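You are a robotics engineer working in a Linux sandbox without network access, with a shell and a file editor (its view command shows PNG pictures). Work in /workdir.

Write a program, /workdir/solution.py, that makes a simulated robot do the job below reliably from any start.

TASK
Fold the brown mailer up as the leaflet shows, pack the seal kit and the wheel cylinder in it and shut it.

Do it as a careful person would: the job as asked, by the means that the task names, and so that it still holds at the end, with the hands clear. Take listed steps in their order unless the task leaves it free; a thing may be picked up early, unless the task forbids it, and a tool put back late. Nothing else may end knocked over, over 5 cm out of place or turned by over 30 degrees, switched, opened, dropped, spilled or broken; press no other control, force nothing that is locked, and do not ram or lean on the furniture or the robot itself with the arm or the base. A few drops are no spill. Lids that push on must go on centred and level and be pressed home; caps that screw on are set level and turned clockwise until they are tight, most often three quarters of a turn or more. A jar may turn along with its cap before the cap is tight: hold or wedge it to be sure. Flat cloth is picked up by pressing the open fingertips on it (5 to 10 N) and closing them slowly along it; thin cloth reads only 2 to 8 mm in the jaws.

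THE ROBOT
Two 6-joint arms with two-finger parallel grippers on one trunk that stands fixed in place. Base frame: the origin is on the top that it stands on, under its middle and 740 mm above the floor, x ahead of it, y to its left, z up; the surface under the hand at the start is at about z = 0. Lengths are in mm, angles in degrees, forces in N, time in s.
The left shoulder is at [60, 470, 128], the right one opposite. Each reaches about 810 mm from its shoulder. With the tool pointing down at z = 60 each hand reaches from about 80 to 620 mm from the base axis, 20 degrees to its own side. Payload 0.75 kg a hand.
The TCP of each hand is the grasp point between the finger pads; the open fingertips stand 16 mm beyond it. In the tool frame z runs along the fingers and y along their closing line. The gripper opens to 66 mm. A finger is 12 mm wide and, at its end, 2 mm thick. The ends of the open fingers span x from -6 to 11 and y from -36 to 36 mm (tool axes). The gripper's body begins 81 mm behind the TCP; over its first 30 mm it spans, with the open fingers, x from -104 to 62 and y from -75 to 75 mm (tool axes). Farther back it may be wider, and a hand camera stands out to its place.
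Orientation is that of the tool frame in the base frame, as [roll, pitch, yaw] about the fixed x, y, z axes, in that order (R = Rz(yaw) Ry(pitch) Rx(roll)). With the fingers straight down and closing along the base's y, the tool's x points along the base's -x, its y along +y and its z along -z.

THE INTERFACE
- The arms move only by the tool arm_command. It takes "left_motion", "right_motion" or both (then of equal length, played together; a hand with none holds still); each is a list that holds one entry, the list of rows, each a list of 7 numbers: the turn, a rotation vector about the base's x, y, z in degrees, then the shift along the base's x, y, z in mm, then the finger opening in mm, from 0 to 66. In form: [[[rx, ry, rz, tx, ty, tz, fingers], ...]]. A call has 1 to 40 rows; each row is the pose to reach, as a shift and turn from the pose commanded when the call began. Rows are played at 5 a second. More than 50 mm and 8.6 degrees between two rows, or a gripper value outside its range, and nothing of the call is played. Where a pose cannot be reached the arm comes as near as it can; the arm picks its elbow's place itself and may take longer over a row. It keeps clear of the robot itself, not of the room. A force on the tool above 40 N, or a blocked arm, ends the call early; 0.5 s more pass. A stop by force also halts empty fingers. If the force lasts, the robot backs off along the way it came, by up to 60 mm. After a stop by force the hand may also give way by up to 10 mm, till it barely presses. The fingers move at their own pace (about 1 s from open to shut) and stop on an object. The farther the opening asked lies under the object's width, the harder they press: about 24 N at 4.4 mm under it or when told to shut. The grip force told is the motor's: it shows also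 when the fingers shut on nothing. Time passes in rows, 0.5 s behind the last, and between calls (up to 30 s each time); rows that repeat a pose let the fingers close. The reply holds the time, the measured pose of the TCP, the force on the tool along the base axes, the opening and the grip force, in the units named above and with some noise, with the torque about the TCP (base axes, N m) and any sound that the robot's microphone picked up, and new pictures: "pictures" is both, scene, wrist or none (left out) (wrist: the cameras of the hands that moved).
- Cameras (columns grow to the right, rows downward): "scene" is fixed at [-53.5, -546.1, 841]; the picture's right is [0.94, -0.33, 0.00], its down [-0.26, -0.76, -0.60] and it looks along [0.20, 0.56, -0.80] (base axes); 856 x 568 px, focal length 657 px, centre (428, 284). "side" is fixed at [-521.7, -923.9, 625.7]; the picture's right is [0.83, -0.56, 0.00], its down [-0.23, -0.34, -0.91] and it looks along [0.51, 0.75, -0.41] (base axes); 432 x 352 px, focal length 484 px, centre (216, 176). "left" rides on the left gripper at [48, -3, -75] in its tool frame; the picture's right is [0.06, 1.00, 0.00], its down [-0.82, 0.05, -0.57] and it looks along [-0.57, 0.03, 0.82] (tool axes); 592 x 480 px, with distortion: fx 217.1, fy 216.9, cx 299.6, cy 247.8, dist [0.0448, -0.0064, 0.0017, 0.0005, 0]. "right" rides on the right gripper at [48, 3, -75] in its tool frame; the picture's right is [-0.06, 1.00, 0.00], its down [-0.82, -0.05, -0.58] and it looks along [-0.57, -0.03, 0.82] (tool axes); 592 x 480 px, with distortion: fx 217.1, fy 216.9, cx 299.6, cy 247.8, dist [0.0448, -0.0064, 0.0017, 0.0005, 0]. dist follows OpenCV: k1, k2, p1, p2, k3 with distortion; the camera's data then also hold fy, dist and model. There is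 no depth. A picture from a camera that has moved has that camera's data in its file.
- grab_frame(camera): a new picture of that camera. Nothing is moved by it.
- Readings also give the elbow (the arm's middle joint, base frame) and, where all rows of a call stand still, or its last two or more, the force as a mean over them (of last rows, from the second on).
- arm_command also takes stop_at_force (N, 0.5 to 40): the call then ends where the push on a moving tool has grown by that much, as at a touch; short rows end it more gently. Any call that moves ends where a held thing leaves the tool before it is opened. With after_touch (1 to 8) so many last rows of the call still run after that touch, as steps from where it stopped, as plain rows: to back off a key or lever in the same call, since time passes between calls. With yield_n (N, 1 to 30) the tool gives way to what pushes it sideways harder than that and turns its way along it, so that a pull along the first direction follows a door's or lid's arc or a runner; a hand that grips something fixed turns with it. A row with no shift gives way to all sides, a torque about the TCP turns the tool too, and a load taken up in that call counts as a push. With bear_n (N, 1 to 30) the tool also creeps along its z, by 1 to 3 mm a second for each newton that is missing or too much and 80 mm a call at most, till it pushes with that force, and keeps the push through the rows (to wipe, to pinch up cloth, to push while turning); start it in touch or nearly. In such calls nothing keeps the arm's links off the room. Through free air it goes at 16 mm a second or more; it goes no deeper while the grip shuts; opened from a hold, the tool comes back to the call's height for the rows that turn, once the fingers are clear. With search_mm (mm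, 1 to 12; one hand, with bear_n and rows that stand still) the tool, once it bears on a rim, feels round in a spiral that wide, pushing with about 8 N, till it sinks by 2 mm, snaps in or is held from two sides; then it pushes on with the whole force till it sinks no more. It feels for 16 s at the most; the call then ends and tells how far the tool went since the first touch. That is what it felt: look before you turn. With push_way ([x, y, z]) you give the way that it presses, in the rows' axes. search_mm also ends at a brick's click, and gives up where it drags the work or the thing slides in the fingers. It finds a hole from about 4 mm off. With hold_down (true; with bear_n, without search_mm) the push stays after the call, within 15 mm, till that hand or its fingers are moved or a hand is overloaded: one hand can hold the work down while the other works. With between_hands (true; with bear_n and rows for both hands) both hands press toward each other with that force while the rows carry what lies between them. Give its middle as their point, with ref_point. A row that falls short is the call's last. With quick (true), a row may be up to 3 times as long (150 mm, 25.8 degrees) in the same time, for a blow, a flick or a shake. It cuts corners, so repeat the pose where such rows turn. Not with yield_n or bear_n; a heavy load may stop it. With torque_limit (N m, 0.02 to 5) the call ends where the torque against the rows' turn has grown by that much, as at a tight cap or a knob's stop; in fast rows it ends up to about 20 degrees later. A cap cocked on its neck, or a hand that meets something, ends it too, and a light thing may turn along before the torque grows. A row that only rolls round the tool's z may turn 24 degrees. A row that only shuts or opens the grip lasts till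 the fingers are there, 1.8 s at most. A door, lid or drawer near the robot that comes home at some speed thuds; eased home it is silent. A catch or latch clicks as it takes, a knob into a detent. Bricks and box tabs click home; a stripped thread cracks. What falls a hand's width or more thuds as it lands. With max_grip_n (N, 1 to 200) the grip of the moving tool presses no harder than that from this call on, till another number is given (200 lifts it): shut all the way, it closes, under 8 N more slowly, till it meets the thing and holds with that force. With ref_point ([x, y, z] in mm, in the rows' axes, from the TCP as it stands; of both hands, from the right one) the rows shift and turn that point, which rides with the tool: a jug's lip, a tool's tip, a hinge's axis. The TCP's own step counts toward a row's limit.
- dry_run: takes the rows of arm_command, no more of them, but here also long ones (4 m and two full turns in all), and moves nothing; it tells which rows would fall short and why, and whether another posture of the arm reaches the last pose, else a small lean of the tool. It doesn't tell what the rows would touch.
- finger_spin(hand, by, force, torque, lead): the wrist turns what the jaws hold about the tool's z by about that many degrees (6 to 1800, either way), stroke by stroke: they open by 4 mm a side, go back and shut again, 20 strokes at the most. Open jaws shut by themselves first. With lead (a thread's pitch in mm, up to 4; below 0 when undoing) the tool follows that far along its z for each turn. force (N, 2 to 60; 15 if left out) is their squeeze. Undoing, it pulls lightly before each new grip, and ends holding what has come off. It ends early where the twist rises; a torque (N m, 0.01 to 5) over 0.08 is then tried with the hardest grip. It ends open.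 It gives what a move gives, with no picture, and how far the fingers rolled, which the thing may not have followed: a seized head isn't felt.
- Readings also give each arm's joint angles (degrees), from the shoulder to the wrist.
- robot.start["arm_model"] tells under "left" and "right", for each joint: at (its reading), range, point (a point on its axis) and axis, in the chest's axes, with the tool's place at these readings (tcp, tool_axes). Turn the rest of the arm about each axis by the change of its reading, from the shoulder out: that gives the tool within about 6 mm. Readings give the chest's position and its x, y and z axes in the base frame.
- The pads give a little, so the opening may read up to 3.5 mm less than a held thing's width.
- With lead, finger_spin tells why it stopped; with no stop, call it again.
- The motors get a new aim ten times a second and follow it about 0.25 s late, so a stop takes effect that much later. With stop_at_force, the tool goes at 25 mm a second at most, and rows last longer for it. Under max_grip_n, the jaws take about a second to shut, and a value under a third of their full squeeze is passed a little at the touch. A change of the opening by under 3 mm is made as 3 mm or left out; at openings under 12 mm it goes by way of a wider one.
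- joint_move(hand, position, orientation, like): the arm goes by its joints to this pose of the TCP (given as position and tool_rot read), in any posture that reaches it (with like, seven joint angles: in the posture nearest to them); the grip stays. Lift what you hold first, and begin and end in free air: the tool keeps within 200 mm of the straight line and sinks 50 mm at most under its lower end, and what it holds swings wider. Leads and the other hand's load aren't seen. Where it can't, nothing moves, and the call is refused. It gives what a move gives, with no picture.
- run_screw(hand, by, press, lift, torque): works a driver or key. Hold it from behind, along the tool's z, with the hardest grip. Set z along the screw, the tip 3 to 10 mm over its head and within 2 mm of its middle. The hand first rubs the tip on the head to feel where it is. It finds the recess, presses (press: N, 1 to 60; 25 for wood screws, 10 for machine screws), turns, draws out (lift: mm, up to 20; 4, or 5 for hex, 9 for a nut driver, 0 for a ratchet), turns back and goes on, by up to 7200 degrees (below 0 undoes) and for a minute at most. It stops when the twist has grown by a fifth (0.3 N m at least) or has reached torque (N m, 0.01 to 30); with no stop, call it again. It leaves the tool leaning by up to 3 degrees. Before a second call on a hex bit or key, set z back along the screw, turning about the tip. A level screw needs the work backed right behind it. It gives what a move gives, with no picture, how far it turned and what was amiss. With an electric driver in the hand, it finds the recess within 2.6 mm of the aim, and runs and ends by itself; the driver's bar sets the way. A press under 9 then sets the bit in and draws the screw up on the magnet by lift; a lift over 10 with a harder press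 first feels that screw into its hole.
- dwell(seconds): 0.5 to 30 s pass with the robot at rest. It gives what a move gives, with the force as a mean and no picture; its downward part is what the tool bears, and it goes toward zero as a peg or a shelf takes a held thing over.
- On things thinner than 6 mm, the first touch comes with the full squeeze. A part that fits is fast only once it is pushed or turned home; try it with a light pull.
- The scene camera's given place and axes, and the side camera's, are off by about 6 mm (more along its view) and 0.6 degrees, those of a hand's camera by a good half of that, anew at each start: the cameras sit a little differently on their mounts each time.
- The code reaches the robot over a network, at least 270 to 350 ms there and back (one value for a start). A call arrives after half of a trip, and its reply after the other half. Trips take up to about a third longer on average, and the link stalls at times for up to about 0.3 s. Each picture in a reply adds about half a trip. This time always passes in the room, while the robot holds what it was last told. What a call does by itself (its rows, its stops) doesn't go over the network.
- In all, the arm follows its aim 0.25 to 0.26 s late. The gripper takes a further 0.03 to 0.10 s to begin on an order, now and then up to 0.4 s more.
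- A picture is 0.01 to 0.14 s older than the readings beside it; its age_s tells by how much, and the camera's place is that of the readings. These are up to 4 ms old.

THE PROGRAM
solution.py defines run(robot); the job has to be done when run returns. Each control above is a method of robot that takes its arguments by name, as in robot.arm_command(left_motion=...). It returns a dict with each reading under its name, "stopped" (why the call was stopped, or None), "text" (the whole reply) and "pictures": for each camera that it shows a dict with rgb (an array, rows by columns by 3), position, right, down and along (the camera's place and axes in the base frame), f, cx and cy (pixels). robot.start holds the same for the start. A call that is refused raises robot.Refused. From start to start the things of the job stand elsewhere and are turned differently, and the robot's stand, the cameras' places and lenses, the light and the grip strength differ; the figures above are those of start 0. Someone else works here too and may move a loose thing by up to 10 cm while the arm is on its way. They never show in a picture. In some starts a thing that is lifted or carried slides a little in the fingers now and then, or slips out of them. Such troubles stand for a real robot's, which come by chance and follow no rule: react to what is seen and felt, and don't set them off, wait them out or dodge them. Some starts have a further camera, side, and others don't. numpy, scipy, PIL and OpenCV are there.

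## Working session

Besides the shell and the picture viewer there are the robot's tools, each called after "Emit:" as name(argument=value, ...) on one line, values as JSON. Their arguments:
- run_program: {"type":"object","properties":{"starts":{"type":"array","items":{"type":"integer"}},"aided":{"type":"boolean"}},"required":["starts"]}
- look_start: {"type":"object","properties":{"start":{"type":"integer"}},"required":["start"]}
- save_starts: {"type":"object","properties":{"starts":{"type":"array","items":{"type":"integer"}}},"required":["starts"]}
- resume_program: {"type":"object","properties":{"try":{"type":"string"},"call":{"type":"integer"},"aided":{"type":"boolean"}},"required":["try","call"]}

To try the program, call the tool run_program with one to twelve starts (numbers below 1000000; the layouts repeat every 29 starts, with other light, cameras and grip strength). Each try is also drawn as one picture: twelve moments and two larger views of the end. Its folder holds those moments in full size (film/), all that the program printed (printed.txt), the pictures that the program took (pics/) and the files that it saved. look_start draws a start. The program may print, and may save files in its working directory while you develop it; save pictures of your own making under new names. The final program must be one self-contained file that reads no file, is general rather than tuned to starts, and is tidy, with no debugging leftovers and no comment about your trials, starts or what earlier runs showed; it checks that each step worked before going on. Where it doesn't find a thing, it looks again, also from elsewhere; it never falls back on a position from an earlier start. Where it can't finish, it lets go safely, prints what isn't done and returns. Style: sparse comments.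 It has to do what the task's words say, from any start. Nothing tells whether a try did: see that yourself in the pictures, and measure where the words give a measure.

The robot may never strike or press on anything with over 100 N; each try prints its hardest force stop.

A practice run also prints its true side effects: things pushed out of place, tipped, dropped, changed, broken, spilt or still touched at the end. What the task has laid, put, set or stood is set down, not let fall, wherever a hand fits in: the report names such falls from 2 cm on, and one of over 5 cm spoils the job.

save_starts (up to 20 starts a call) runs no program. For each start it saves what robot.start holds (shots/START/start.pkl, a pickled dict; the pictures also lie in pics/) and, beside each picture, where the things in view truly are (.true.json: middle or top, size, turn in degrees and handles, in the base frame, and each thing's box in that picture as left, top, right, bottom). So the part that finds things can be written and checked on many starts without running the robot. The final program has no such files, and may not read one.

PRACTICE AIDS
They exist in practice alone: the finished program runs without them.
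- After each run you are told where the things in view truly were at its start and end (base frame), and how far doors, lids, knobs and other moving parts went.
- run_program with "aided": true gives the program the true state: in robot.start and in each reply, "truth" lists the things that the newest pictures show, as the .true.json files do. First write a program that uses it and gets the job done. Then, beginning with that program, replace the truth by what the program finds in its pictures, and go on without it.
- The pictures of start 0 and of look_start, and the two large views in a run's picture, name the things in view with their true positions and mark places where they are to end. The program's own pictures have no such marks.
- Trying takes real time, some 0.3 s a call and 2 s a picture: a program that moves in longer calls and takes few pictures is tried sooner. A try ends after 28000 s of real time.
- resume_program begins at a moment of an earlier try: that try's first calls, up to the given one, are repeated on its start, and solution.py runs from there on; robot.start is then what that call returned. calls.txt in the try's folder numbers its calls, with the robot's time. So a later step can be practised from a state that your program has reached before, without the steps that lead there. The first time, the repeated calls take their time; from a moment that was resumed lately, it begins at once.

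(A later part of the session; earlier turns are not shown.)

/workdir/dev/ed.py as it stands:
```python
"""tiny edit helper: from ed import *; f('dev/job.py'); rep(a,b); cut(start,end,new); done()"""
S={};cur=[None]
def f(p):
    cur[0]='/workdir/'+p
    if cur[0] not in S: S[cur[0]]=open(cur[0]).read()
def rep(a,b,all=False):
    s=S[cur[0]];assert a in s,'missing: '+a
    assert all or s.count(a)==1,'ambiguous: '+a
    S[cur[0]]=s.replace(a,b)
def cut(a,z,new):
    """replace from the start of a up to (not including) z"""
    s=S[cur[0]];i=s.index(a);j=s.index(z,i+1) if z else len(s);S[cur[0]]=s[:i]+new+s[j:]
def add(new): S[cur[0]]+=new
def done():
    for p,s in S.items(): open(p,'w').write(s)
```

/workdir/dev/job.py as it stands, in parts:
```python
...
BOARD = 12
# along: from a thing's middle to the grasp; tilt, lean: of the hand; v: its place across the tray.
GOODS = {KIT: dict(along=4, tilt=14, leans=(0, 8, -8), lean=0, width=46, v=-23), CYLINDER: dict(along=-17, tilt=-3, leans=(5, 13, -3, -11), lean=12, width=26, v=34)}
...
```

Emit:
run_program(starts=[290,297,310], aided=true)

```text
start 290: the program ran to its end; ended at 1229 s after 776 calls; force stops 0; side effects: none; picture: runs/098_start290/film.png
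truly, at the start (base frame, mm): brown mailer middle [159.0, 145.0, 2.0], turned -79.0 degrees; seal kit middle [77.0, -302.0, 20.0], turned 164.0 degrees; brown mailer inside top [163.0, 146.0, 3.0], turned -79.0 degrees; wheel cylinder middle [104.0, -210.0, 25.0], turned 164.0 degrees; brown mailer right back ear middle [260.0, 55.0, 2.0], turned to 0.0 degrees (shut 90.0, open 0.0); brown mailer right lid wing middle [341.0, 77.0, 2.0], turned to 0.0 degrees (shut 90.0, open 0.0); brown mailer right outer wall middle [182.0, 26.0, 2.0], turned to -0.0 degrees (shut 90.0, open 0.0); brown mailer back wall middle [241.0, 161.0, 2.0], turned to -0.0 degrees (shut 90.0, open 0.0); brown mailer right wall top middle [188.0, -9.0, 2.0], turned to -0.0 degrees (shut 90.0, open 0.0); brown mailer lid middle [322.0, 177.0, 2.0], turned to -0.0 degrees (shut 90.0, open 0.0); brown mailer right inner wall middle [195.0, -43.0, 2.0], turned to -0.0 degrees (shut 90.0, open 0.0); blue shorts middle [346.0, -374.0, 33.0], its own corners (two of the hem, then the upper outer ends) [[337.0, -426.0, 1.0], [454.0, -421.0, 1.0], [468.0, -313.0, 3.0], [319.0, -286.0, 3.0]], the middle of its top edge [424.0, -357.0, 1.0], 18% lying open; brown mailer tuck flap middle [399.0, 191.0, 2.0], turned to -0.0 degrees (shut 90.0, open 0.0); brown mailer right front ear middle [98.0, 24.0, 2.0], turned to -0.0 degrees (shut 90.0, open 0.0); brown mailer left back ear middle [219.0, 266.0, 2.0], turned to 0.0 degrees (shut 90.0, open 0.0); brown mailer front wall middle [76.0, 129.0, 2.0], turned to 0.0 degrees (shut 90.0, open 0.0)
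truly, at the end (base frame, mm): brown mailer middle [276.0, 62.0, 2.0], turned -90.0 degrees; seal kit middle [276.0, 38.0, 11.0], turned 179.0 degrees; brown mailer inside top [280.0, 62.0, 3.0], turned -90.0 degrees; wheel cylinder middle [280.0, 102.0, 16.0], turned 177.0 degrees; brown mailer left wall top middle [276.0, 147.0, 66.0], turned to 91.0 degrees (shut 90.0, open 0.0); brown mailer lid middle [276.0, 62.0, 64.0], turned to 91.5 degrees (shut 90.0, open 0.0); brown mailer left lid wing middle [278.0, 137.0, 40.0], turned to 94.0 degrees (shut 90.0, open 0.0); brown mailer left front ear middle [247.0, 147.0, 33.0], turned to 89.5 degrees (shut 90.0, open 0.0); brown mailer left inner wall middle [276.0, 143.0, 35.0], turned to 88.3 degrees (shut 90.0, open 0.0); brown mailer left outer wall middle [276.0, 150.0, 34.0], turned to 89.6 degrees (shut 90.0, open 0.0); brown mailer front wall middle [224.0, 62.0, 34.0], turned to 89.2 degrees (shut 90.0, open 0.0); brown mailer right wall top middle [276.0, -24.0, 67.0], turned to 91.0 degrees (shut 90.0, open 0.0); brown mailer tuck flap middle [227.0, 62.0, 33.0], turned to 88.1 degrees (shut 90.0, open 0.0); goods board middle [90.0, -259.0, 6.0], turned 164.0 degrees; blue shorts middle [346.0, -374.0, 33.0], its own corners (two of the hem, then the upper outer ends) [[337.0, -426.0, 1.0], [454.0, -421.0, 1.0], [468.0, -313.0, 3.0], [319.0, -286.0, 3.0]], the middle of its top edge [424.0, -357.0, 1.0], 18% lying open; brown mailer right outer wall middle [276.0, -27.0, 34.0], turned to 89.6 degrees (shut 90.0, open 0.0)
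truly, parts that move: brown mailer right back ear turns from 90 (shut) to 0 (open) degrees: 0 at the start, -76.3 to 165.1 on the way, 89.5 at the end; brown mailer right lid wing turns from 90 (shut) to 0 (open) degrees: 0 at the start, -10.3 to 172 on the way, 94 at the end; brown mailer right outer wall turns from 90 (shut) to 0 (open) degrees: -0 at the start, -0.2 to 90.4 on the way, 89.6 at the end; brown mailer back wall turns from 90 (shut) to 0 (open) degrees: -0 at the start, -0.1 to 162.9 on the way, 91.2 at the end; brown mailer right wall top turns from 90 (shut) to 0 (open) degrees: -0 at the start, -1.6 to 98.3 on the way, 91 at the end; brown mailer lid turns from 90 (shut) to 0 (open) degrees: -0 at the start, -31.4 to 91.5 on the way, 91.5 at the end; brown mailer right inner wall turns from 90 (shut) to 0 (open) degrees: -0 at the start, -0 to 110.3 on the way, 88.3 at the end; brown mailer tuck flap turns from 90 (shut) to 0 (open) degrees: -0 at the start, -0 to 134 on the way, 88.1 at the end

start 297: the program ran to its end; ended at 1378 s after 857 calls; force stops 1, the hardest at 40 N; side effects: none; picture: runs/098_start297/film.png
truly, at the start (base frame, mm): brown mailer middle [113.0, 189.0, 2.0], turned -106.0 degrees; seal kit middle [56.0, -274.0, 20.0], turned -164.0 degrees; brown mailer inside top [117.0, 188.0, 3.0], turned -106.0 degrees; wheel cylinder middle [29.0, -182.0, 25.0], turned -164.0 degrees; box leaflet middle [540.0, 3.0, 133.0], turned -82.0 degrees; brown mailer right lid wing middle [245.0, 46.0, 2.0], turned to 0.0 degrees (shut 90.0, open 0.0); brown mailer tuck flap middle [348.0, 122.0, 2.0], turned to -0.0 degrees (shut 90.0, open 0.0); brown mailer right back ear middle [163.0, 63.0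, 2.0], turned to 0.0 degrees (shut 90.0, open 0.0); brown mailer lid middle [273.0, 143.0, 2.0], turned to -0.0 degrees (shut 90.0, open 0.0); brown mailer left lid wing middle [300.0, 240.0, 2.0], turned to 0.0 degrees (shut 90.0, open 0.0); brown mailer left back ear middle [222.0, 270.0, 2.0], turned to 0.0 degrees (shut 90.0, open 0.0); brown mailer back wall middle [194.0, 166.0, 2.0], turned to -0.0 degrees (shut 90.0, open 0.0); blue shorts middle [296.0, -374.0, 33.0], its own corners (two of the hem, then the upper outer ends) [[287.0, -426.0, 1.0], [404.0, -421.0, 1.0], [418.0, -313.0, 3.0], [269.0, -286.0, 3.0]], the middle of its top edge [374.0, -357.0, 1.0], 18% lying open; brown mailer right inner wall middle [60.0, 4.0, 2.0], turned to -0.0 degrees (shut 90.0, open 0.0); brown mailer left outer wall middle [146.0, 305.0, 2.0], turned to -0.0 degrees (shut 90.0, open 0.0); brown mailer right wall top middle [70.0, 38.0, 2.0], turned to -0.0 degrees (shut 90.0, open 0.0)
truly, at the end (base frame, mm): brown mailer middle [275.0, 57.0, 2.0], turned -92.0 degrees; seal kit middle [273.0, 32.0, 11.0], turned 0.0 degrees; brown mailer inside top [279.0, 57.0, 3.0], turned -92.0 degrees; wheel cylinder middle [280.0, 83.0, 16.0], turned 1.0 degrees; brown mailer left wall top middle [278.0, 142.0, 66.0], turned to 91.9 degrees (shut 90.0, open 0.0); brown mailer lid middle [275.0, 57.0, 64.0], turned to 91.5 degrees (shut 90.0, open 0.0); brown mailer left lid wing middle [279.0, 132.0, 41.0], turned to 94.3 degrees (shut 90.0, open 0.0); blue shorts middle [296.0, -374.0, 33.0], its own corners (two of the hem, then the upper outer ends) [[287.0, -426.0, 1.0], [404.0, -421.0, 1.0], [418.0, -313.0, 3.0], [269.0, -286.0, 3.0]], the middle of its top edge [374.0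, -357.0, 1.0], 18% lying open; brown mailer left front ear middle [249.0, 143.0, 33.0], turned to 89.5 degrees (shut 90.0, open 0.0); brown mailer left inner wall middle [278.0, 138.0, 35.0], turned to 87.4 degrees (shut 90.0, open 0.0); brown mailer left outer wall middle [278.0, 145.0, 34.0], turned to 89.6 degrees (shut 90.0, open 0.0); brown mailer right wall top middle [271.0, -28.0, 66.0], turned to 92.3 degrees (shut 90.0, open 0.0); brown mailer front wall middle [223.0, 59.0, 34.0], turned to 89.2 degrees (shut 90.0, open 0.0); brown mailer tuck flap middle [226.0, 59.0, 33.0], turned to 88.1 degrees (shut 90.0, open 0.0); brown mailer left back ear middle [306.0, 141.0, 32.0], turned to 89.5 degrees (shut 90.0, open 0.0); brown mailer right outer wall middle [271.0, -32.0, 34.0], turned to 89.6 degrees (shut 90.0, open 0.0)
truly, parts that move: brown mailer right lid wing turns from 90 (shut) to 0 (open) degrees: 0 at the start, -17.5 to 172 on the way, 94.3 at the end; brown mailer tuck flap turns from 90 (shut) to 0 (open) degrees: -0 at the start, -0 to 129.6 on the way, 88.1 at the end; brown mailer right back ear turns from 90 (shut) to 0 (open) degrees: 0 at the start, -77.1 to 160.7 on the way, 89.4 at the end; brown mailer lid turns from 90 (shut) to 0 (open) degrees: -0 at the start, -28.8 to 91.5 on the way, 91.5 at the end; brown mailer left lid wing turns from 90 (shut) to 0 (open) degrees: 0 at the start, -0.8 to 172 on the way, 94.3 at the end; brown mailer left back ear turns from 90 (shut) to 0 (open) degrees: 0 at the start, -77.1 to 163 on the way, 89.5 at the end; brown mailer back wall turns from 90 (shut) to 0 (open) degrees: -0 at the start, -0.2 to 163 on the way, 91.2 at the end; brown mailer right inner wall turns from 90 (shut) to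 0 (open) degrees: -0 at the start, -0.1 to 109.3 on the way, 87 at the end

start 310: the program ran to its end; ended at 1349 s after 802 calls; force stops 0; side effects: none; picture: runs/098_start310/film.png
truly, at the start (base frame, mm): brown mailer middle [141.0, 151.0, 2.0], turned -98.0 degrees; seal kit middle [92.0, -315.0, 20.0], turned 158.0 degrees; brown mailer inside top [145.0, 150.0, 3.0], turned -98.0 degrees; wheel cylinder middle [127.0, -225.0, 25.0], turned 158.0 degrees; brown mailer tuck flap middle [384.0, 118.0, 2.0], turned to -0.0 degrees (shut 90.0, open 0.0); brown mailer lid middle [306.0, 129.0, 2.0], turned to -0.0 degrees (shut 90.0, open 0.0); brown mailer right lid wing middle [292.0, 29.0, 2.0], turned to 0.0 degrees (shut 90.0, open 0.0); brown mailer back wall middle [224.0, 139.0, 2.0], turned to -0.0 degrees (shut 90.0, open 0.0); brown mailer right back ear middle [209.0, 33.0, 2.0], turned to 0.0 degrees (shut 90.0, open 0.0); brown mailer left lid wing middle [319.0, 229.0, 2.0], turned to 0.0 degrees (shut 90.0, open 0.0); box leaflet middle [582.0, 63.0, 133.0], turned -82.0 degrees; blue shorts middle [346.0, -424.0, 33.0], its own corners (two of the hem, then the upper outer ends) [[337.0, -476.0, 1.0], [455.0, -471.0, 1.0], [469.0, -363.0, 3.0], [319.0, -336.0, 3.0]], the middle of its top edge [424.0, -407.0, 1.0], 18% lying open; brown mailer left back ear middle [237.0, 246.0, 2.0], turned to 0.0 degrees (shut 90.0, open 0.0); brown mailer right outer wall middle [125.0, 31.0, 2.0], turned to -0.0 degrees (shut 90.0, open 0.0); brown mailer right wall top middle [120.0, -5.0, 2.0], turned to -0.0 degrees (shut 90.0, open 0.0); brown mailer right inner wall middle [116.0, -40.0, 2.0], turned to -0.0 degrees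 (shut 90.0, open 0.0)
truly, at the end (base frame, mm): brown mailer middle [276.0, 61.0, 2.0], turned -91.0 degrees; brown mailer inside top [280.0, 61.0, 3.0], turned -91.0 degrees; wheel cylinder middle [282.0, 102.0, 16.0], turned -180.0 degrees; brown mailer left wall top middle [277.0, 146.0, 66.0], turned to 92.1 degrees (shut 90.0, open 0.0); brown mailer lid middle [277.0, 61.0, 64.0], turned to 91.5 degrees (shut 90.0, open 0.0); goods board middle [108.0, -273.0, 6.0], turned 158.0 degrees; brown mailer left lid wing middle [279.0, 136.0, 41.0], turned to 94.4 degrees (shut 90.0, open 0.0); brown mailer left front ear middle [248.0, 146.0, 33.0], turned to 89.4 degrees (shut 90.0, open 0.0); brown mailer left inner wall middle [277.0, 142.0, 35.0], turned to 87.3 degrees (shut 90.0, open 0.0); brown mailer left outer wall middle [277.0, 149.0, 34.0], turned to 89.6 degrees (shut 90.0, open 0.0); brown mailer front wall middle [224.0, 61.0, 34.0], turned to 89.2 degrees (shut 90.0, open 0.0); brown mailer tuck flap middle [227.0, 61.0, 33.0], turned to 88.1 degrees (shut 90.0, open 0.0); brown mailer right wall top middle [276.0, -24.0, 66.0], turned to 91.4 degrees (shut 90.0, open 0.0); brown mailer left back ear middle [305.0, 146.0, 32.0], turned to 89.5 degrees (shut 90.0, open 0.0); brown mailer right front ear middle [246.0, -24.0, 33.0], turned to 89.4 degrees (shut 90.0, open 0.0); brown mailer right outer wall middle [276.0, -28.0, 34.0], turned to 89.6 degrees (shut 90.0, open 0.0)
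truly, parts that move: brown mailer tuck flap turns from 90 (shut) to 0 (open) degrees: -0 at the start, -0 to 133.5 on the way, 88.1 at the end; brown mailer lid turns from 90 (shut) to 0 (open) degrees: -0 at the start, -32.2 to 91.5 on the way, 91.5 at the end; brown mailer right lid wing turns from 90 (shut) to 0 (open) degrees: 0 at the start, -11.7 to 172 on the way, 94.5 at the end; brown mailer back wall turns from 90 (shut) to 0 (open) degrees: -0 at the start, -0.3 to 163.2 on the way, 91.2 at the end; brown mailer right back ear turns from 90 (shut) to 0 (open) degrees: 0 at the start, -77.9 to 167.6 on the way, 89.4 at the end; brown mailer left lid wing turns from 90 (shut) to 0 (open) degrees: 0 at the start, -1.1 to 172 on the way, 94.4 at the end; brown mailer left back ear turns from 90 (shut) to 0 (open) degrees: 0 at the start, -77.9 to 165.5 on the way, 89.5 at the end; brown mailer right outer wall turns from 90 (shut) to 0 (open) degrees: -0 at the start, -0.1 to 90.4 on the way, 89.6 at the end
```

```bash
cd /workdir; for s in 290 297 310; do echo "== $s"; awk '/stance/{p=1} p&&/wing|grip_wall/{exit} p' runs/098_start$s/log.txt | grep -E "stance|sank|pk|>>|slide|grip|seek" | awk '/ pk /{n++; if(n>3 && $NF=="None") next} /stance/{n=0} {print}' | cut -c1-200; done
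```

```text
== 290
  stance 121.25607140532091 0 -8
  sank [  78.  -300.3   16.6] lag -0.6 1.5 [-1.5 -2.  15.5]
573    pk [  72. -292.   36.] w 44.9 gf 32.6 F [0.5, -2.3, -1.1] T [-0.07, 0.09, -0.04] None
573 grip r tip [-189.8 -360.    19.4] err [0.3 1.4 1.3] F [ 1. -2. -1.] w 44.9
574    pk [  73. -296.  166.] w 44.9 gf 33.2 F [-0.4, 2.3, -7.6] T [0.36, -0.03, 0.09] None
576    pk [  73. -297.  156.] w 44.9 gf 33.0 F [-1.8, 5.8, 4.9] T [-0.32, -0.09, -0.02] None
  slide 1
  sank [275.7  35.7  11.8] lag 0.4 3.1 [0.  1.2 9.7]
  seek wheel cylinder [[array([ 101.2, -214.5,   12. ]), np.float64(-15.776015053893829)]]
  stance 79.89341961534528 0 5
  sank [  84.1 -210.2   13.3] lag -0.3 1.9 [ 1.  -1.1 24.7]
621    pk [  82. -204.   36.] w 29.9 gf 33.4 F [-2.0, -4.8, 0.1] T [0.12, -0.05, 0.02] None
621 grip r tip [-185.2 -267.8   16.8] err [0.1 3.8 1.9] F [-2. -5.  0.] w 29.9
622    pk [  83. -207.  162.] w 29.9 gf 33.5 F [1.8, 2.2, -10.8] T [0.35, 0.04, -0.02] None
624    pk [  84. -206.  156.] w 29.9 gf 32.9 F [-0.9, 0.6, 4.3] T [-0.32, 0.11, -0.02] None
  slide -1
  sank [258.2  93.   14.4] lag -0.7 1.7 [0.  1.8 2.8]
== 297
  stance 54.194005865989496 180 0
  sank [  48.1 -275.3   12.2] lag 0.1 2.5 [ 0.9 -3.9 25.2]
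649    pk [  52. -266.   30.] w 44.5 gf 22.7 F [-0.5, 1.8, 0.5] T [0.3, -0.07, -0.16] None
649 grip r tip [-228.4 -328.9   12.9] err [-0.5 -0.9 -0.8] F [-0.  2.  0.] w 44.5
650    pk [  51. -268.  159.] w 44.5 gf 22.8 F [-0.4, 1.3, -9.9] T [0.29, -0.08, -0.1] None
652    pk [  52. -268.  155.] w 44.5 gf 22.8 F [1.6, 11.2, 3.0] T [-0.28, 0.06, 0.04] None
== 310
  stance 198.7911531975521 0 -8
  sank [  94.3 -313.5   16.9] lag 0.7 3.6 [-0.8 -3.3 22.6]
595    pk [  92. -306.   31.] w 45.6 gf 25.5 F [1.5, -3.3, 3.6] T [-0.34, -0.03, -0.07] None
595 grip r tip [-174.4 -370.7   17.1] err [-0.4  1.6 -1.3] F [ 2. -3.  4.] w 45.6
596    pk [  93. -306.  160.] w 45.6 gf 26.0 F [2.2, 3.2, -8.8] T [0.34, -0.06, 0.09] None
598    pk [  92. -306.  148.] w 45.6 gf 25.8 F [1.6, -0.5, 6.2] T [-0.21, 0.02, -0.01] None
  slide 0
  sank [274.3  35.3  10.9] lag -0.8 1.8 [ 0.5  7.1 10.6]
  seek wheel cylinder [[array([ 124.5, -229.8,   12. ]), np.float64(-21.337225340467615)]]
  stance 82.6108191160218 0 5
  sank [ 108.1 -223.8   14. ] lag -1.8 0.8 [-0.2 -1.1 11.3]
642    pk [ 107. -226.   30.] w 30.0 gf 25.5 F [0.0, 6.1, -0.6] T [0.01, -0.01, 0.07] None
642 grip r tip [-161.6 -283.8   14.6] err [-0.8 -1.1 -0.9] F [-0.  6. -1.] w 30.0
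643    pk [ 108. -226.  156.] w 29.6 gf 26.0 F [1.0, 2.8, -11.2] T [0.31, 0.05, -0.01] None
645    pk [ 107. -227.  151.] w 29.6 gf 25.8 F [2.6, 11.6, 0.5] T [-0.21, 0.16, 0.01] None
  slide -3
  sank [256.3  93.6   8. ] lag -0.1 3.5 [1.4 4.8 7.8]
```

```bash
cd /workdir && awk '/stance/{p=1} p' runs/098_start297/log.txt | grep -E "stance|sank| pk |>>|slide| grip |seek|BLOCK|NOT|lifted" | awk '/ pk /{n++; if(n>6 && $NF=="None") next} /stance/{n=0} {print}' | cut -c1-220 | head -60; grep -E ">>|BLOCK|NOT MET|ASTRAY" runs/098_start297/log.txt | cut -c1-200 | head
```

```text
  stance 54.194005865989496 180 0
  sank [  48.1 -275.3   12.2] lag 0.1 2.5 [ 0.9 -3.9 25.2]
649    pk [  52. -266.   30.] w 44.5 gf 22.7 F [-0.5, 1.8, 0.5] T [0.3, -0.07, -0.16] None
649 grip r tip [-228.4 -328.9   12.9] err [-0.5 -0.9 -0.8] F [-0.  2.  0.] w 44.5
650    pk [  51. -268.  159.] w 44.5 gf 22.8 F [-0.4, 1.3, -9.9] T [0.29, -0.08, -0.1] None
651 lifted t 1049.0 ([273.0, 60.0, 2.0], 1.0, 0) front=89 back=89 lid=-11 tuck=16 fearL=89 bearL=89 outerL=90 topL=92 innerL=88
652    pk [  52. -268.  155.] w 44.5 gf 22.8 F [1.6, 11.2, 3.0] T [-0.28, 0.06, 0.04] None
653    pk [258. -20. 132.] w 44.5 gf 22.8 F [-7.0, -18.3, -4.6] T [0.25, 0.0, 0.02] None
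654    pk [267.  38. 100.] w 44.5 gf 23.1 F [-7.0, -22.3, -3.8] T [0.2, -0.16, 0.03] None
658    pk [267.  43.  98.] w 44.5 gf 23.3 F [7.3, 26.7, 0.7] T [-0.33, 0.02, -0.1] None
  slide 0
  sank [274.6  34.1   3.2] lag -0.4 2.4 [-0.2  4.1  8.7]
  seek wheel cylinder [[array([  24.6, -189.8,   12. ]), np.float64(14.416812812924315)]]
  stance 85.3122174025781 180 5
  sank [  42.8 -182.4   13.3] lag 0.6 3.7 [-1.4  1.4 19.8]
699    pk [  39. -174.   33.] w 30.2 gf 23.3 F [0.1, -8.7, -0.9] T [0.3, 0.11, -0.03] None
699 grip r tip [-233.8 -232.6   13.9] err [ 0.5  0.1 -1. ] F [-0. -9. -1.] w 30.2
700    pk [  41. -176.  159.] w 29.6 gf 23.1 F [-0.1, 0.7, -11.8] T [0.33, -0.09, -0.04] None
701 lifted t 1122.0 ([273.0, 60.0, 2.0], 2.0, 0) front=89 lid=-11 tuck=16 fearL=89 bearL=89 outerL=90 topL=92 innerL=88 fearR=89 topR=92
702    pk [  42. -177.  154.] w 29.6 gf 22.9 F [-1.4, 13.1, 1.7] T [-0.2, -0.15, -0.06] None
703    pk [244.  32. 132.] w 29.6 gf 23.1 F [-10.4, -19.8, -6.2] T [0.21, -0.15, -0.09] None
704    pk [252.  92.  99.] w 29.6 gf 23.8 F [-9.8, -27.3, -7.9] T [0.23, 0.08, -0.02] None
708    pk [251.  98. 109.] w 29.6 gf 22.8 F [-0.6, -1.3, -10.4] T [0.17, -0.08, -0.08] None
  slide -9
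  sank [259.3  91.9  11.6] lag 0.1 2.5 [4.  8.2 7. ]
33 >> stopped in row 3 (left hand): the force on the tool passed its limit at 40 N 
438 >> heard: click
586 >> heard: click
```

```bash
cd /workdir; ./fmt.py && python3 dev/eq.py solution.py 0 3 20 22 && grep -nE "\b(log|show|peek|placed|pin|open)\(|truth|pickle" solution.py; awk '/^GOODS/{p=1} p&&/^}/{print;exit} p' solution.py; awk '/^def pick/{p=1;print;next} p&&/^def /{exit} p' solution.py
```

```text
2637 lines, longest 120
0 522 247e635c 
3 540 df50d657 
20 729 f4343a17 
22 582 3772bdfe 
561:        light = cv2.GaussianBlur(np.log(self.rgb.astype(np.float32) + 10), (0, 0), 0.6)
GOODS = {
    KIT: dict(along=4, tilt=14, leans=(0, 8, -8), lean=0, width=46, v=-23),
    CYLINDER: dict(along=-17, tilt=-3, leans=(5, 13, -3, -11), lean=12, width=26, v=34),
}
def pick(bot, name, p, yaw):
    """Takes a thing across its width, beside its middle, with the fingertips close to its foot. Returns how high above
    it they are, or None.
    """
    hand, thing = bot.right, GOODS[name]
    along, opening, leans = thing['along'], thing['width'] + 17, thing['leans']

    def spot(z, a=0):
        return p + Rz(yaw + a) @ vec(along, 0, z)

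    def cost(turn, lean):
        R = grasp(name, yaw + turn, lean)
        askew = in_tray(bot.box, p) and np.cos(np.radians(yaw + turn - bot.box.yaw)) < 0.85
        return pose_cost(bot, spot(4, turn) - R @ TIP, R, opening) + 8 * abs(lean - leans[0]) + 999 * askew

    least, turn, lean = min((cost(turn, lean), turn, lean) for turn in (0, 180) for lean in leans)
    if least > 900:
        return None
    yaw += turn

    def above(z):
        return spot(z), grasp(name, yaw, lean)

    travel(bot, hand, above(160), grip=66)
    for z, doubt in ((115, 30), (72, 15), (72, 15), (72, 15)):
        bot.go({hand: [above(z)]}, speed=20)
        hand.learn()
        found = spot_thing(bot, name, p, 45)
        if not found or np.linalg.norm(found[0][0] - p) > doubt:
            return None
        p, yaw = found[0][0], yaw + (found[0][1] - yaw + 90) % 180 - 90
        if z > 100:
            continue
        bot.go({hand: [(*above(72), opening), above(34)]}, speed=14)
        bot.settle({hand: above(32)})
        bot.go({hand: [above(12)]}, speed=8)
        sink(bot, hand, -4)
        high = hand.tip()[2] - p[2]
        lowest = high + sole(above(0)[1], opening)[2]
        if -7 < lowest < 4:
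            break
        if lowest < 0:
            p[2] = 0
        else:
            along += 3 * np.sign(along)
    else:
        bot.go({hand: [above(115)]}, speed=20)
        return None
    bot.settle({hand: (hand.tip() + 1.5 * UP, above(0)[1])}, n=1)
    bot.go({hand: [(None, None, 0)]}, hold=7)
    if not laden(hand, name):
        bot.go({hand: [(None, None, opening)] * 4 + [above(115)]}, speed=20)
        return None
    bot.load = name
    bot.go({hand: [(hand.aimed()[0] + 130 * UP,)]}, speed=15)
    return high + 3
```

```bash
cd /workdir/dev && python3 - <<'EOF'
from ed import *
f('dev/job.py')
rep("# along: from a thing's middle to the grasp; tilt, lean: of the hand; v: its place across the tray.",
    "# along: from a thing's middle to the grasp; tilt: of the hand; v: the thing's place across the tray.\n# leans: how the hand may lean to take it, best first; lean: how it leans to set it down.")
done()
EOF
cd .. && ./fmt.py && python3 dev/eq.py solution.py 0 && grep -n -B4 -A3 "^GOODS" solution.py && grep -n "#" solution.py | cut -c1-170 && md5sum solution.py
```

```text
2637 lines, longest 120
0 522 247e635c 
2110-
2111-BOARD_HEIGHT = 12
2112-
2113-# leans: how the hand may lean to take it, best first; lean: how it leans to set it down.
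2114:GOODS = {
2115-    KIT: dict(along=4, tilt=14, leans=(0, 8, -8), lean=0, width=46, v=-23),
2116-    CYLINDER: dict(along=-17, tilt=-3, leans=(5, 13, -3, -11), lean=12, width=26, v=34),
2117-}
19:# ---- Geometry ----
66:# ---- The mailer ----
148:# ---- The arms ----
484:# ---- Fitting the mailer to pictures ----
875:# ---- Keeping track of the mailer ----
999:# ---- Finding the goods ----
1072:# ---- Moves ----
1259:# Poses of the mailer (x, y, yaw) from which the hands reach the back wall, the front wall, the right and the left side.
1320:# ---- Getting the blank ready ----
1322:# Poses (x, y, z, heading, tilt, roll) of the left and the right hand from which the blank is looked at.
1545:# Flap: a point on its crease, the heading from its edge to the crease, its length, the left hand's roll.
1608:# ---- Front and back wall ----
1751:# ---- Ears and side walls ----
2109:# ---- Packing ----
2113:# leans: how the hand may lean to take it, best first; lean: how it leans to set it down.
2340:# ---- Shutting ----
2495:# ---- The job ----
2508:# Step, side, and the angles within which creases have to stand after it.
e53dc6f422c8f80342d5d0b4b74f7e58  solution.py
```

```bash
cd /workdir/dev && python3 - <<'EOF'
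from ed import *
f('dev/job.py')
rep("# along: from a thing's middle to the grasp; tilt: of the hand; v: the thing's place across the tray.\n# leans: how the hand may lean to take it, best first; lean: how it leans to set it down.",
    "# along: from middle to grasp; leans: of the hand to take it, best first; lean: to set it down; v: place in the tray.")
done()
EOF
cd .. && ./fmt.py && python3 dev/eq.py solution.py 0 && grep -n -B2 -A3 "^GOODS" solution.py && sed -n 1,18p solution.py && md5sum solution.py && cp solution.py dev/old/final_099.py
```

```text
2637 lines, longest 120
0 522 247e635c 
2112-
2113-# along: from middle to grasp; leans: of the hand to take it, best first; lean: to set it down; v: place in the tray.
2114:GOODS = {
2115-    KIT: dict(along=4, tilt=14, leans=(0, 8, -8), lean=0, width=46, v=-23),
2116-    CYLINDER: dict(along=-17, tilt=-3, leans=(5, 13, -3, -11), lean=12, width=26, v=34),
2117-}
"""Folds a flat mailer (FEFCO 0427), packs the seal kit and the wheel cylinder in it, and shuts it.

A model of the mailer, its pose and the angle of each crease, is fitted to the pictures of three cameras. One hand holds
the work down while the other folds. Each crease is bent past its final angle, as card springs back, and each step is
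done again until the pictures show that it has worked.

Lengths are in mm, angles in degrees, forces in N. A pose is a place p with a rotation matrix R or Q; off is the point
of the tool, in its own frame, that a pose refers to.
"""

import copy
import itertools

import cv2
import numpy as np
from scipy.spatial.transform import Rotation


0b9921d5c0a13f7997a3680095ba0758  solution.py
```

Emit:
run_program(starts=[314,315,316,317,318,319,322,326,330,337,339,341], aided=false)

```text
start 314: the program ran to its end; ended at 1303 s after 851 calls; force stops 0; side effects: none; picture: runs/099_start314/film.png
truly, at the start (base frame, mm): brown mailer middle [145.0, 153.0, 2.0], turned -103.0 degrees; seal kit middle [140.0, -204.0, 20.0], turned -107.0 degrees; brown mailer inside top [149.0, 152.0, 3.0], turned -103.0 degrees; wheel cylinder middle [48.0, -176.0, 25.0], turned -107.0 degrees; brown mailer right lid wing middle [284.0, 17.0, 2.0], turned to 0.0 degrees (shut 90.0, open 0.0); brown mailer right back ear middle [201.0, 29.0, 2.0], turned to 0.0 degrees (shut 90.0, open 0.0); brown mailer left lid wing middle [330.0, 213.0, 2.0], turned to 0.0 degrees (shut 90.0, open 0.0); box leaflet middle [549.0, 203.0, 133.0], turned -76.0 degrees; brown mailer left back ear middle [250.0, 239.0, 2.0], turned to 0.0 degrees (shut 90.0, open 0.0); brown mailer lid middle [307.0, 115.0, 2.0], turned to -0.0 degrees (shut 90.0, open 0.0); brown mailer tuck flap middle [384.0, 97.0, 2.0], turned to -0.0 degrees (shut 90.0, open 0.0); brown mailer right wall top middle [109.0, 0.0, 2.0], turned to -0.0 degrees (shut 90.0, open 0.0); brown mailer right inner wall middle [101.0, -34.0, 2.0], turned to -0.0 degrees (shut 90.0, open 0.0); brown mailer right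 outer wall middle [118.0, 35.0, 2.0], turned to -0.0 degrees (shut 90.0, open 0.0); brown mailer back wall middle [227.0, 134.0, 2.0], turned to -0.0 degrees (shut 90.0, open 0.0); brown mailer left outer wall middle [173.0, 271.0, 2.0], turned to -0.0 degrees (shut 90.0, open 0.0)
truly, at the end (base frame, mm): brown mailer middle [274.0, 56.0, 2.0], turned -92.0 degrees; seal kit middle [275.0, 31.0, 11.0], turned -2.0 degrees; brown mailer inside top [278.0, 56.0, 3.0], turned -92.0 degrees; wheel cylinder middle [278.0, 84.0, 16.0], turned -2.0 degrees; brown mailer left wall top middle [277.0, 142.0, 66.0], turned to 91.6 degrees (shut 90.0, open 0.0); brown mailer lid middle [275.0, 56.0, 64.0], turned to 91.5 degrees (shut 90.0, open 0.0); goods board middle [97.0, -191.0, 6.0], turned -107.0 degrees; brown mailer left lid wing middle [278.0, 132.0, 40.0], turned to 93.8 degrees (shut 90.0, open 0.0); brown mailer left front ear middle [247.0, 142.0, 33.0], turned to 89.5 degrees (shut 90.0, open 0.0); brown mailer left inner wall middle [276.0, 138.0, 35.0], turned to 87.7 degrees (shut 90.0, open 0.0); brown mailer left outer wall middle [277.0, 145.0, 34.0], turned to 89.6 degrees (shut 90.0, open 0.0); brown mailer front wall middle [222.0, 58.0, 34.0], turned to 89.2 degrees (shut 90.0, open 0.0); brown mailer tuck flap middle [225.0, 58.0, 33.0], turned to 88.1 degrees (shut 90.0, open 0.0); brown mailer right wall top middle [272.0, -29.0, 66.0], turned to 91.5 degrees (shut 90.0, open 0.0); brown mailer left back ear middle [305.0, 141.0, 32.0], turned to 89.5 degrees (shut 90.0, open 0.0); blue shorts middle [345.0, -374.0, 33.0], its own corners (two of the hem, then the upper outer ends) [[337.0, -426.0, 1.0], [454.0, -421.0, 1.0], [468.0, -313.0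, 3.0], [319.0, -286.0, 3.0]], the middle of its top edge [424.0, -358.0, 1.0], 18% lying open
truly, parts that move: brown mailer right lid wing turns from 90 (shut) to 0 (open) degrees: 0 at the start, -11.7 to 172 on the way, 94.3 at the end; brown mailer right back ear turns from 90 (shut) to 0 (open) degrees: 0 at the start, -77.7 to 162.9 on the way, 89.4 at the end; brown mailer left lid wing turns from 90 (shut) to 0 (open) degrees: 0 at the start, -0.6 to 172 on the way, 93.8 at the end; brown mailer left back ear turns from 90 (shut) to 0 (open) degrees: 0 at the start, -77.7 to 164.2 on the way, 89.5 at the end; brown mailer lid turns from 90 (shut) to 0 (open) degrees: -0 at the start, -29.9 to 91.5 on the way, 91.5 at the end; brown mailer tuck flap turns from 90 (shut) to 0 (open) degrees: -0 at the start, -0 to 133.8 on the way, 88.1 at the end; brown mailer right wall top turns from 90 (shut) to 0 (open) degrees: -0 at the start, -0.9 to 98.3 on the way, 91.5 at the end; brown mailer right inner wall turns from 90 (shut) to 0 (open) degrees: -0 at the start, -0.1 to 109.7 on the way, 87.8 at the end

start 315: the program ran to its end; ended at 1379 s after 844 calls; force stops 0; side effects: none; picture: runs/099_start315/film.png
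truly, at the start (base frame, mm): brown mailer middle [61.0, 181.0, 2.0], turned -123.0 degrees; seal kit middle [60.0, -222.0, 20.0], turned 35.0 degrees; brown mailer inside top [65.0, 178.0, 3.0], turned -123.0 degrees; wheel cylinder middle [115.0, -301.0, 25.0], turned 35.0 degrees; brown mailer tuck flap middle [266.0, 46.0, 2.0], turned to -0.0 degrees (shut 90.0, open 0.0); brown mailer left lid wing middle [256.0, 174.0, 2.0], turned to 0.0 degrees (shut 90.0, open 0.0); brown mailer lid middle [201.0, 89.0, 2.0], turned to -0.0 degrees (shut 90.0, open 0.0); brown mailer left back ear middle [190.0, 225.0, 2.0], turned to 0.0 degrees (shut 90.0, open 0.0); brown mailer right lid wing middle [145.0, 5.0, 2.0], turned to 0.0 degrees (shut 90.0, open 0.0); box leaflet middle [581.0, 62.0, 133.0], turned -79.0 degrees; brown mailer back wall middle [132.0, 134.0, 2.0], turned to -0.0 degrees (shut 90.0, open 0.0); blue shorts middle [346.0, -374.0, 33.0], its own corners (two of the hem, then the upper outer ends) [[337.0, -426.0, 1.0], [454.0, -421.0, 1.0], [468.0, -313.0, 3.0], [319.0, -286.0, 3.0]], the middle of its top edge [424.0, -357.0, 1.0], 18% lying open; brown mailer left outer wall middle [128.0, 282.0, 2.0], turned to -0.0 degrees (shut 90.0, open 0.0); brown mailer left wall top middle [148.0, 312.0, 2.0], turned to -0.0 degrees (shut 90.0, open 0.0); brown mailer left inner wall middle [167.0, 341.0, 2.0], turned to -0.0 degrees (shut 90.0, open 0.0); brown mailer right back ear middle [71.0, 45.0, 2.0], turned to 0.0 degrees (shut 90.0, open 0.0)
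truly, at the end (base frame, mm): brown mailer middle [273.0, 62.0, 2.0], turned -92.0 degrees; seal kit middle [275.0, 37.0, 11.0], turned 178.0 degrees; brown mailer inside top [277.0, 62.0, 3.0], turned -92.0 degrees; wheel cylinder middle [281.0, 105.0, 16.0], turned 180.0 degrees; brown mailer left wall top middle [276.0, 147.0, 67.0], turned to 90.3 degrees (shut 90.0, open 0.0); brown mailer lid middle [273.0, 62.0, 64.0], turned to 91.5 degrees (shut 90.0, open 0.0); brown mailer left lid wing middle [277.0, 137.0, 41.0], turned to 94.3 degrees (shut 90.0, open 0.0); brown mailer left inner wall middle [275.0, 144.0, 35.0], turned to 89.1 degrees (shut 90.0, open 0.0); brown mailer left outer wall middle [276.0, 151.0, 34.0], turned to 89.6 degrees (shut 90.0, open 0.0); brown mailer front wall middle [221.0, 64.0, 34.0], turned to 89.2 degrees (shut 90.0, open 0.0); brown mailer tuck flap middle [224.0, 64.0, 33.0], turned to 88.1 degrees (shut 90.0, open 0.0); brown mailer left back ear middle [304.0, 146.0, 32.0], turned to 89.5 degrees (shut 90.0, open 0.0); goods board middle [86.0, -259.0, 6.0], turned 35.0 degrees; brown mailer right wall top middle [271.0, -23.0, 67.0], turned to 90.6 degrees (shut 90.0, open 0.0); brown mailer back wall middle [324.0, 61.0, 34.0], turned to 91.2 degrees (shut 90.0, open 0.0); brown mailer right outer wall middle [271.0, -26.0, 34.0], turned to 89.6 degrees (shut 90.0, open 0.0)
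truly, parts that move: brown mailer tuck flap turns from 90 (shut) to 0 (open) degrees: -0 at the start, -0 to 131 on the way, 88.1 at the end; brown mailer left lid wing turns from 90 (shut) to 0 (open) degrees: 0 at the start, -1 to 172 on the way, 94.3 at the end; brown mailer lid turns from 90 (shut) to 0 (open) degrees: -0 at the start, -29.1 to 91.5 on the way, 91.5 at the end; brown mailer left back ear turns from 90 (shut) to 0 (open) degrees: 0 at the start, -76.5 to 167.3 on the way, 89.5 at the end; brown mailer right lid wing turns from 90 (shut) to 0 (open) degrees: 0 at the start, -10.9 to 172 on the way, 94.3 at the end; brown mailer back wall turns from 90 (shut) to 0 (open) degrees: -0 at the start, -0.1 to 162.9 on the way, 91.2 at the end; brown mailer left outer wall turns from 90 (shut) to 0 (open) degrees: -0 at the start, -0.1 to 90.4 on the way, 89.6 at the end; brown mailer left wall top turns from 90 (shut) to 0 (open) degrees: -0 at the start, -0.4 to 98.2 on the way, 90.3 at the end

start 316: the program ran to its end; ended at 1455 s after 901 calls; force stops 0; side effects: none; picture: runs/099_start316/film.png
truly, at the start (base frame, mm): brown mailer middle [103.0, 206.0, 2.0], turned -65.0 degrees; seal kit middle [39.0, -245.0, 20.0], turned 174.0 degrees; brown mailer inside top [107.0, 208.0, 3.0], turned -65.0 degrees; wheel cylinder middle [49.0, -150.0, 25.0], turned 174.0 degrees; blue shorts middle [345.0, -374.0, 33.0], its own corners (two of the hem, then the upper outer ends) [[337.0, -426.0, 1.0], [454.0, -421.0, 1.0], [468.0, -313.0, 3.0], [319.0, -286.0, 3.0]], the middle of its top edge [424.0, -358.0, 1.0], 18% lying open; brown mailer tuck flap middle [325.0, 310.0, 2.0], turned to -0.0 degrees (shut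 90.0, open 0.0); brown mailer lid middle [254.0, 277.0, 2.0], turned to -0.0 degrees (shut 90.0, open 0.0); brown mailer left lid wing middle [211.0, 368.0, 2.0], turned to 0.0 degrees (shut 90.0, open 0.0); brown mailer back wall middle [179.0, 242.0, 2.0], turned to -0.0 degrees (shut 90.0, open 0.0); brown mailer left back ear middle [132.0, 339.0, 2.0], turned to 0.0 degrees (shut 90.0, open 0.0); brown mailer right lid wing middle [296.0, 185.0, 2.0], turned to 0.0 degrees (shut 90.0, open 0.0); brown mailer right back ear middle [223.0, 144.0, 2.0], turned to 0.0 degrees (shut 90.0, open 0.0); brown mailer left outer wall middle [52.0, 316.0, 2.0], turned to -0.0 degrees (shut 90.0, open 0.0); brown mailer left wall top middle [37.0, 348.0, 2.0], turned to -0.0 degrees (shut 90.0, open 0.0); brown mailer left inner wall middle [22.0, 380.0, 2.0], turned to -0.0 degrees (shut 90.0, open 0.0); brown mailer right outer wall middle [154.0, 96.0, 2.0], turned to -0.0 degrees (shut 90.0, open 0.0)
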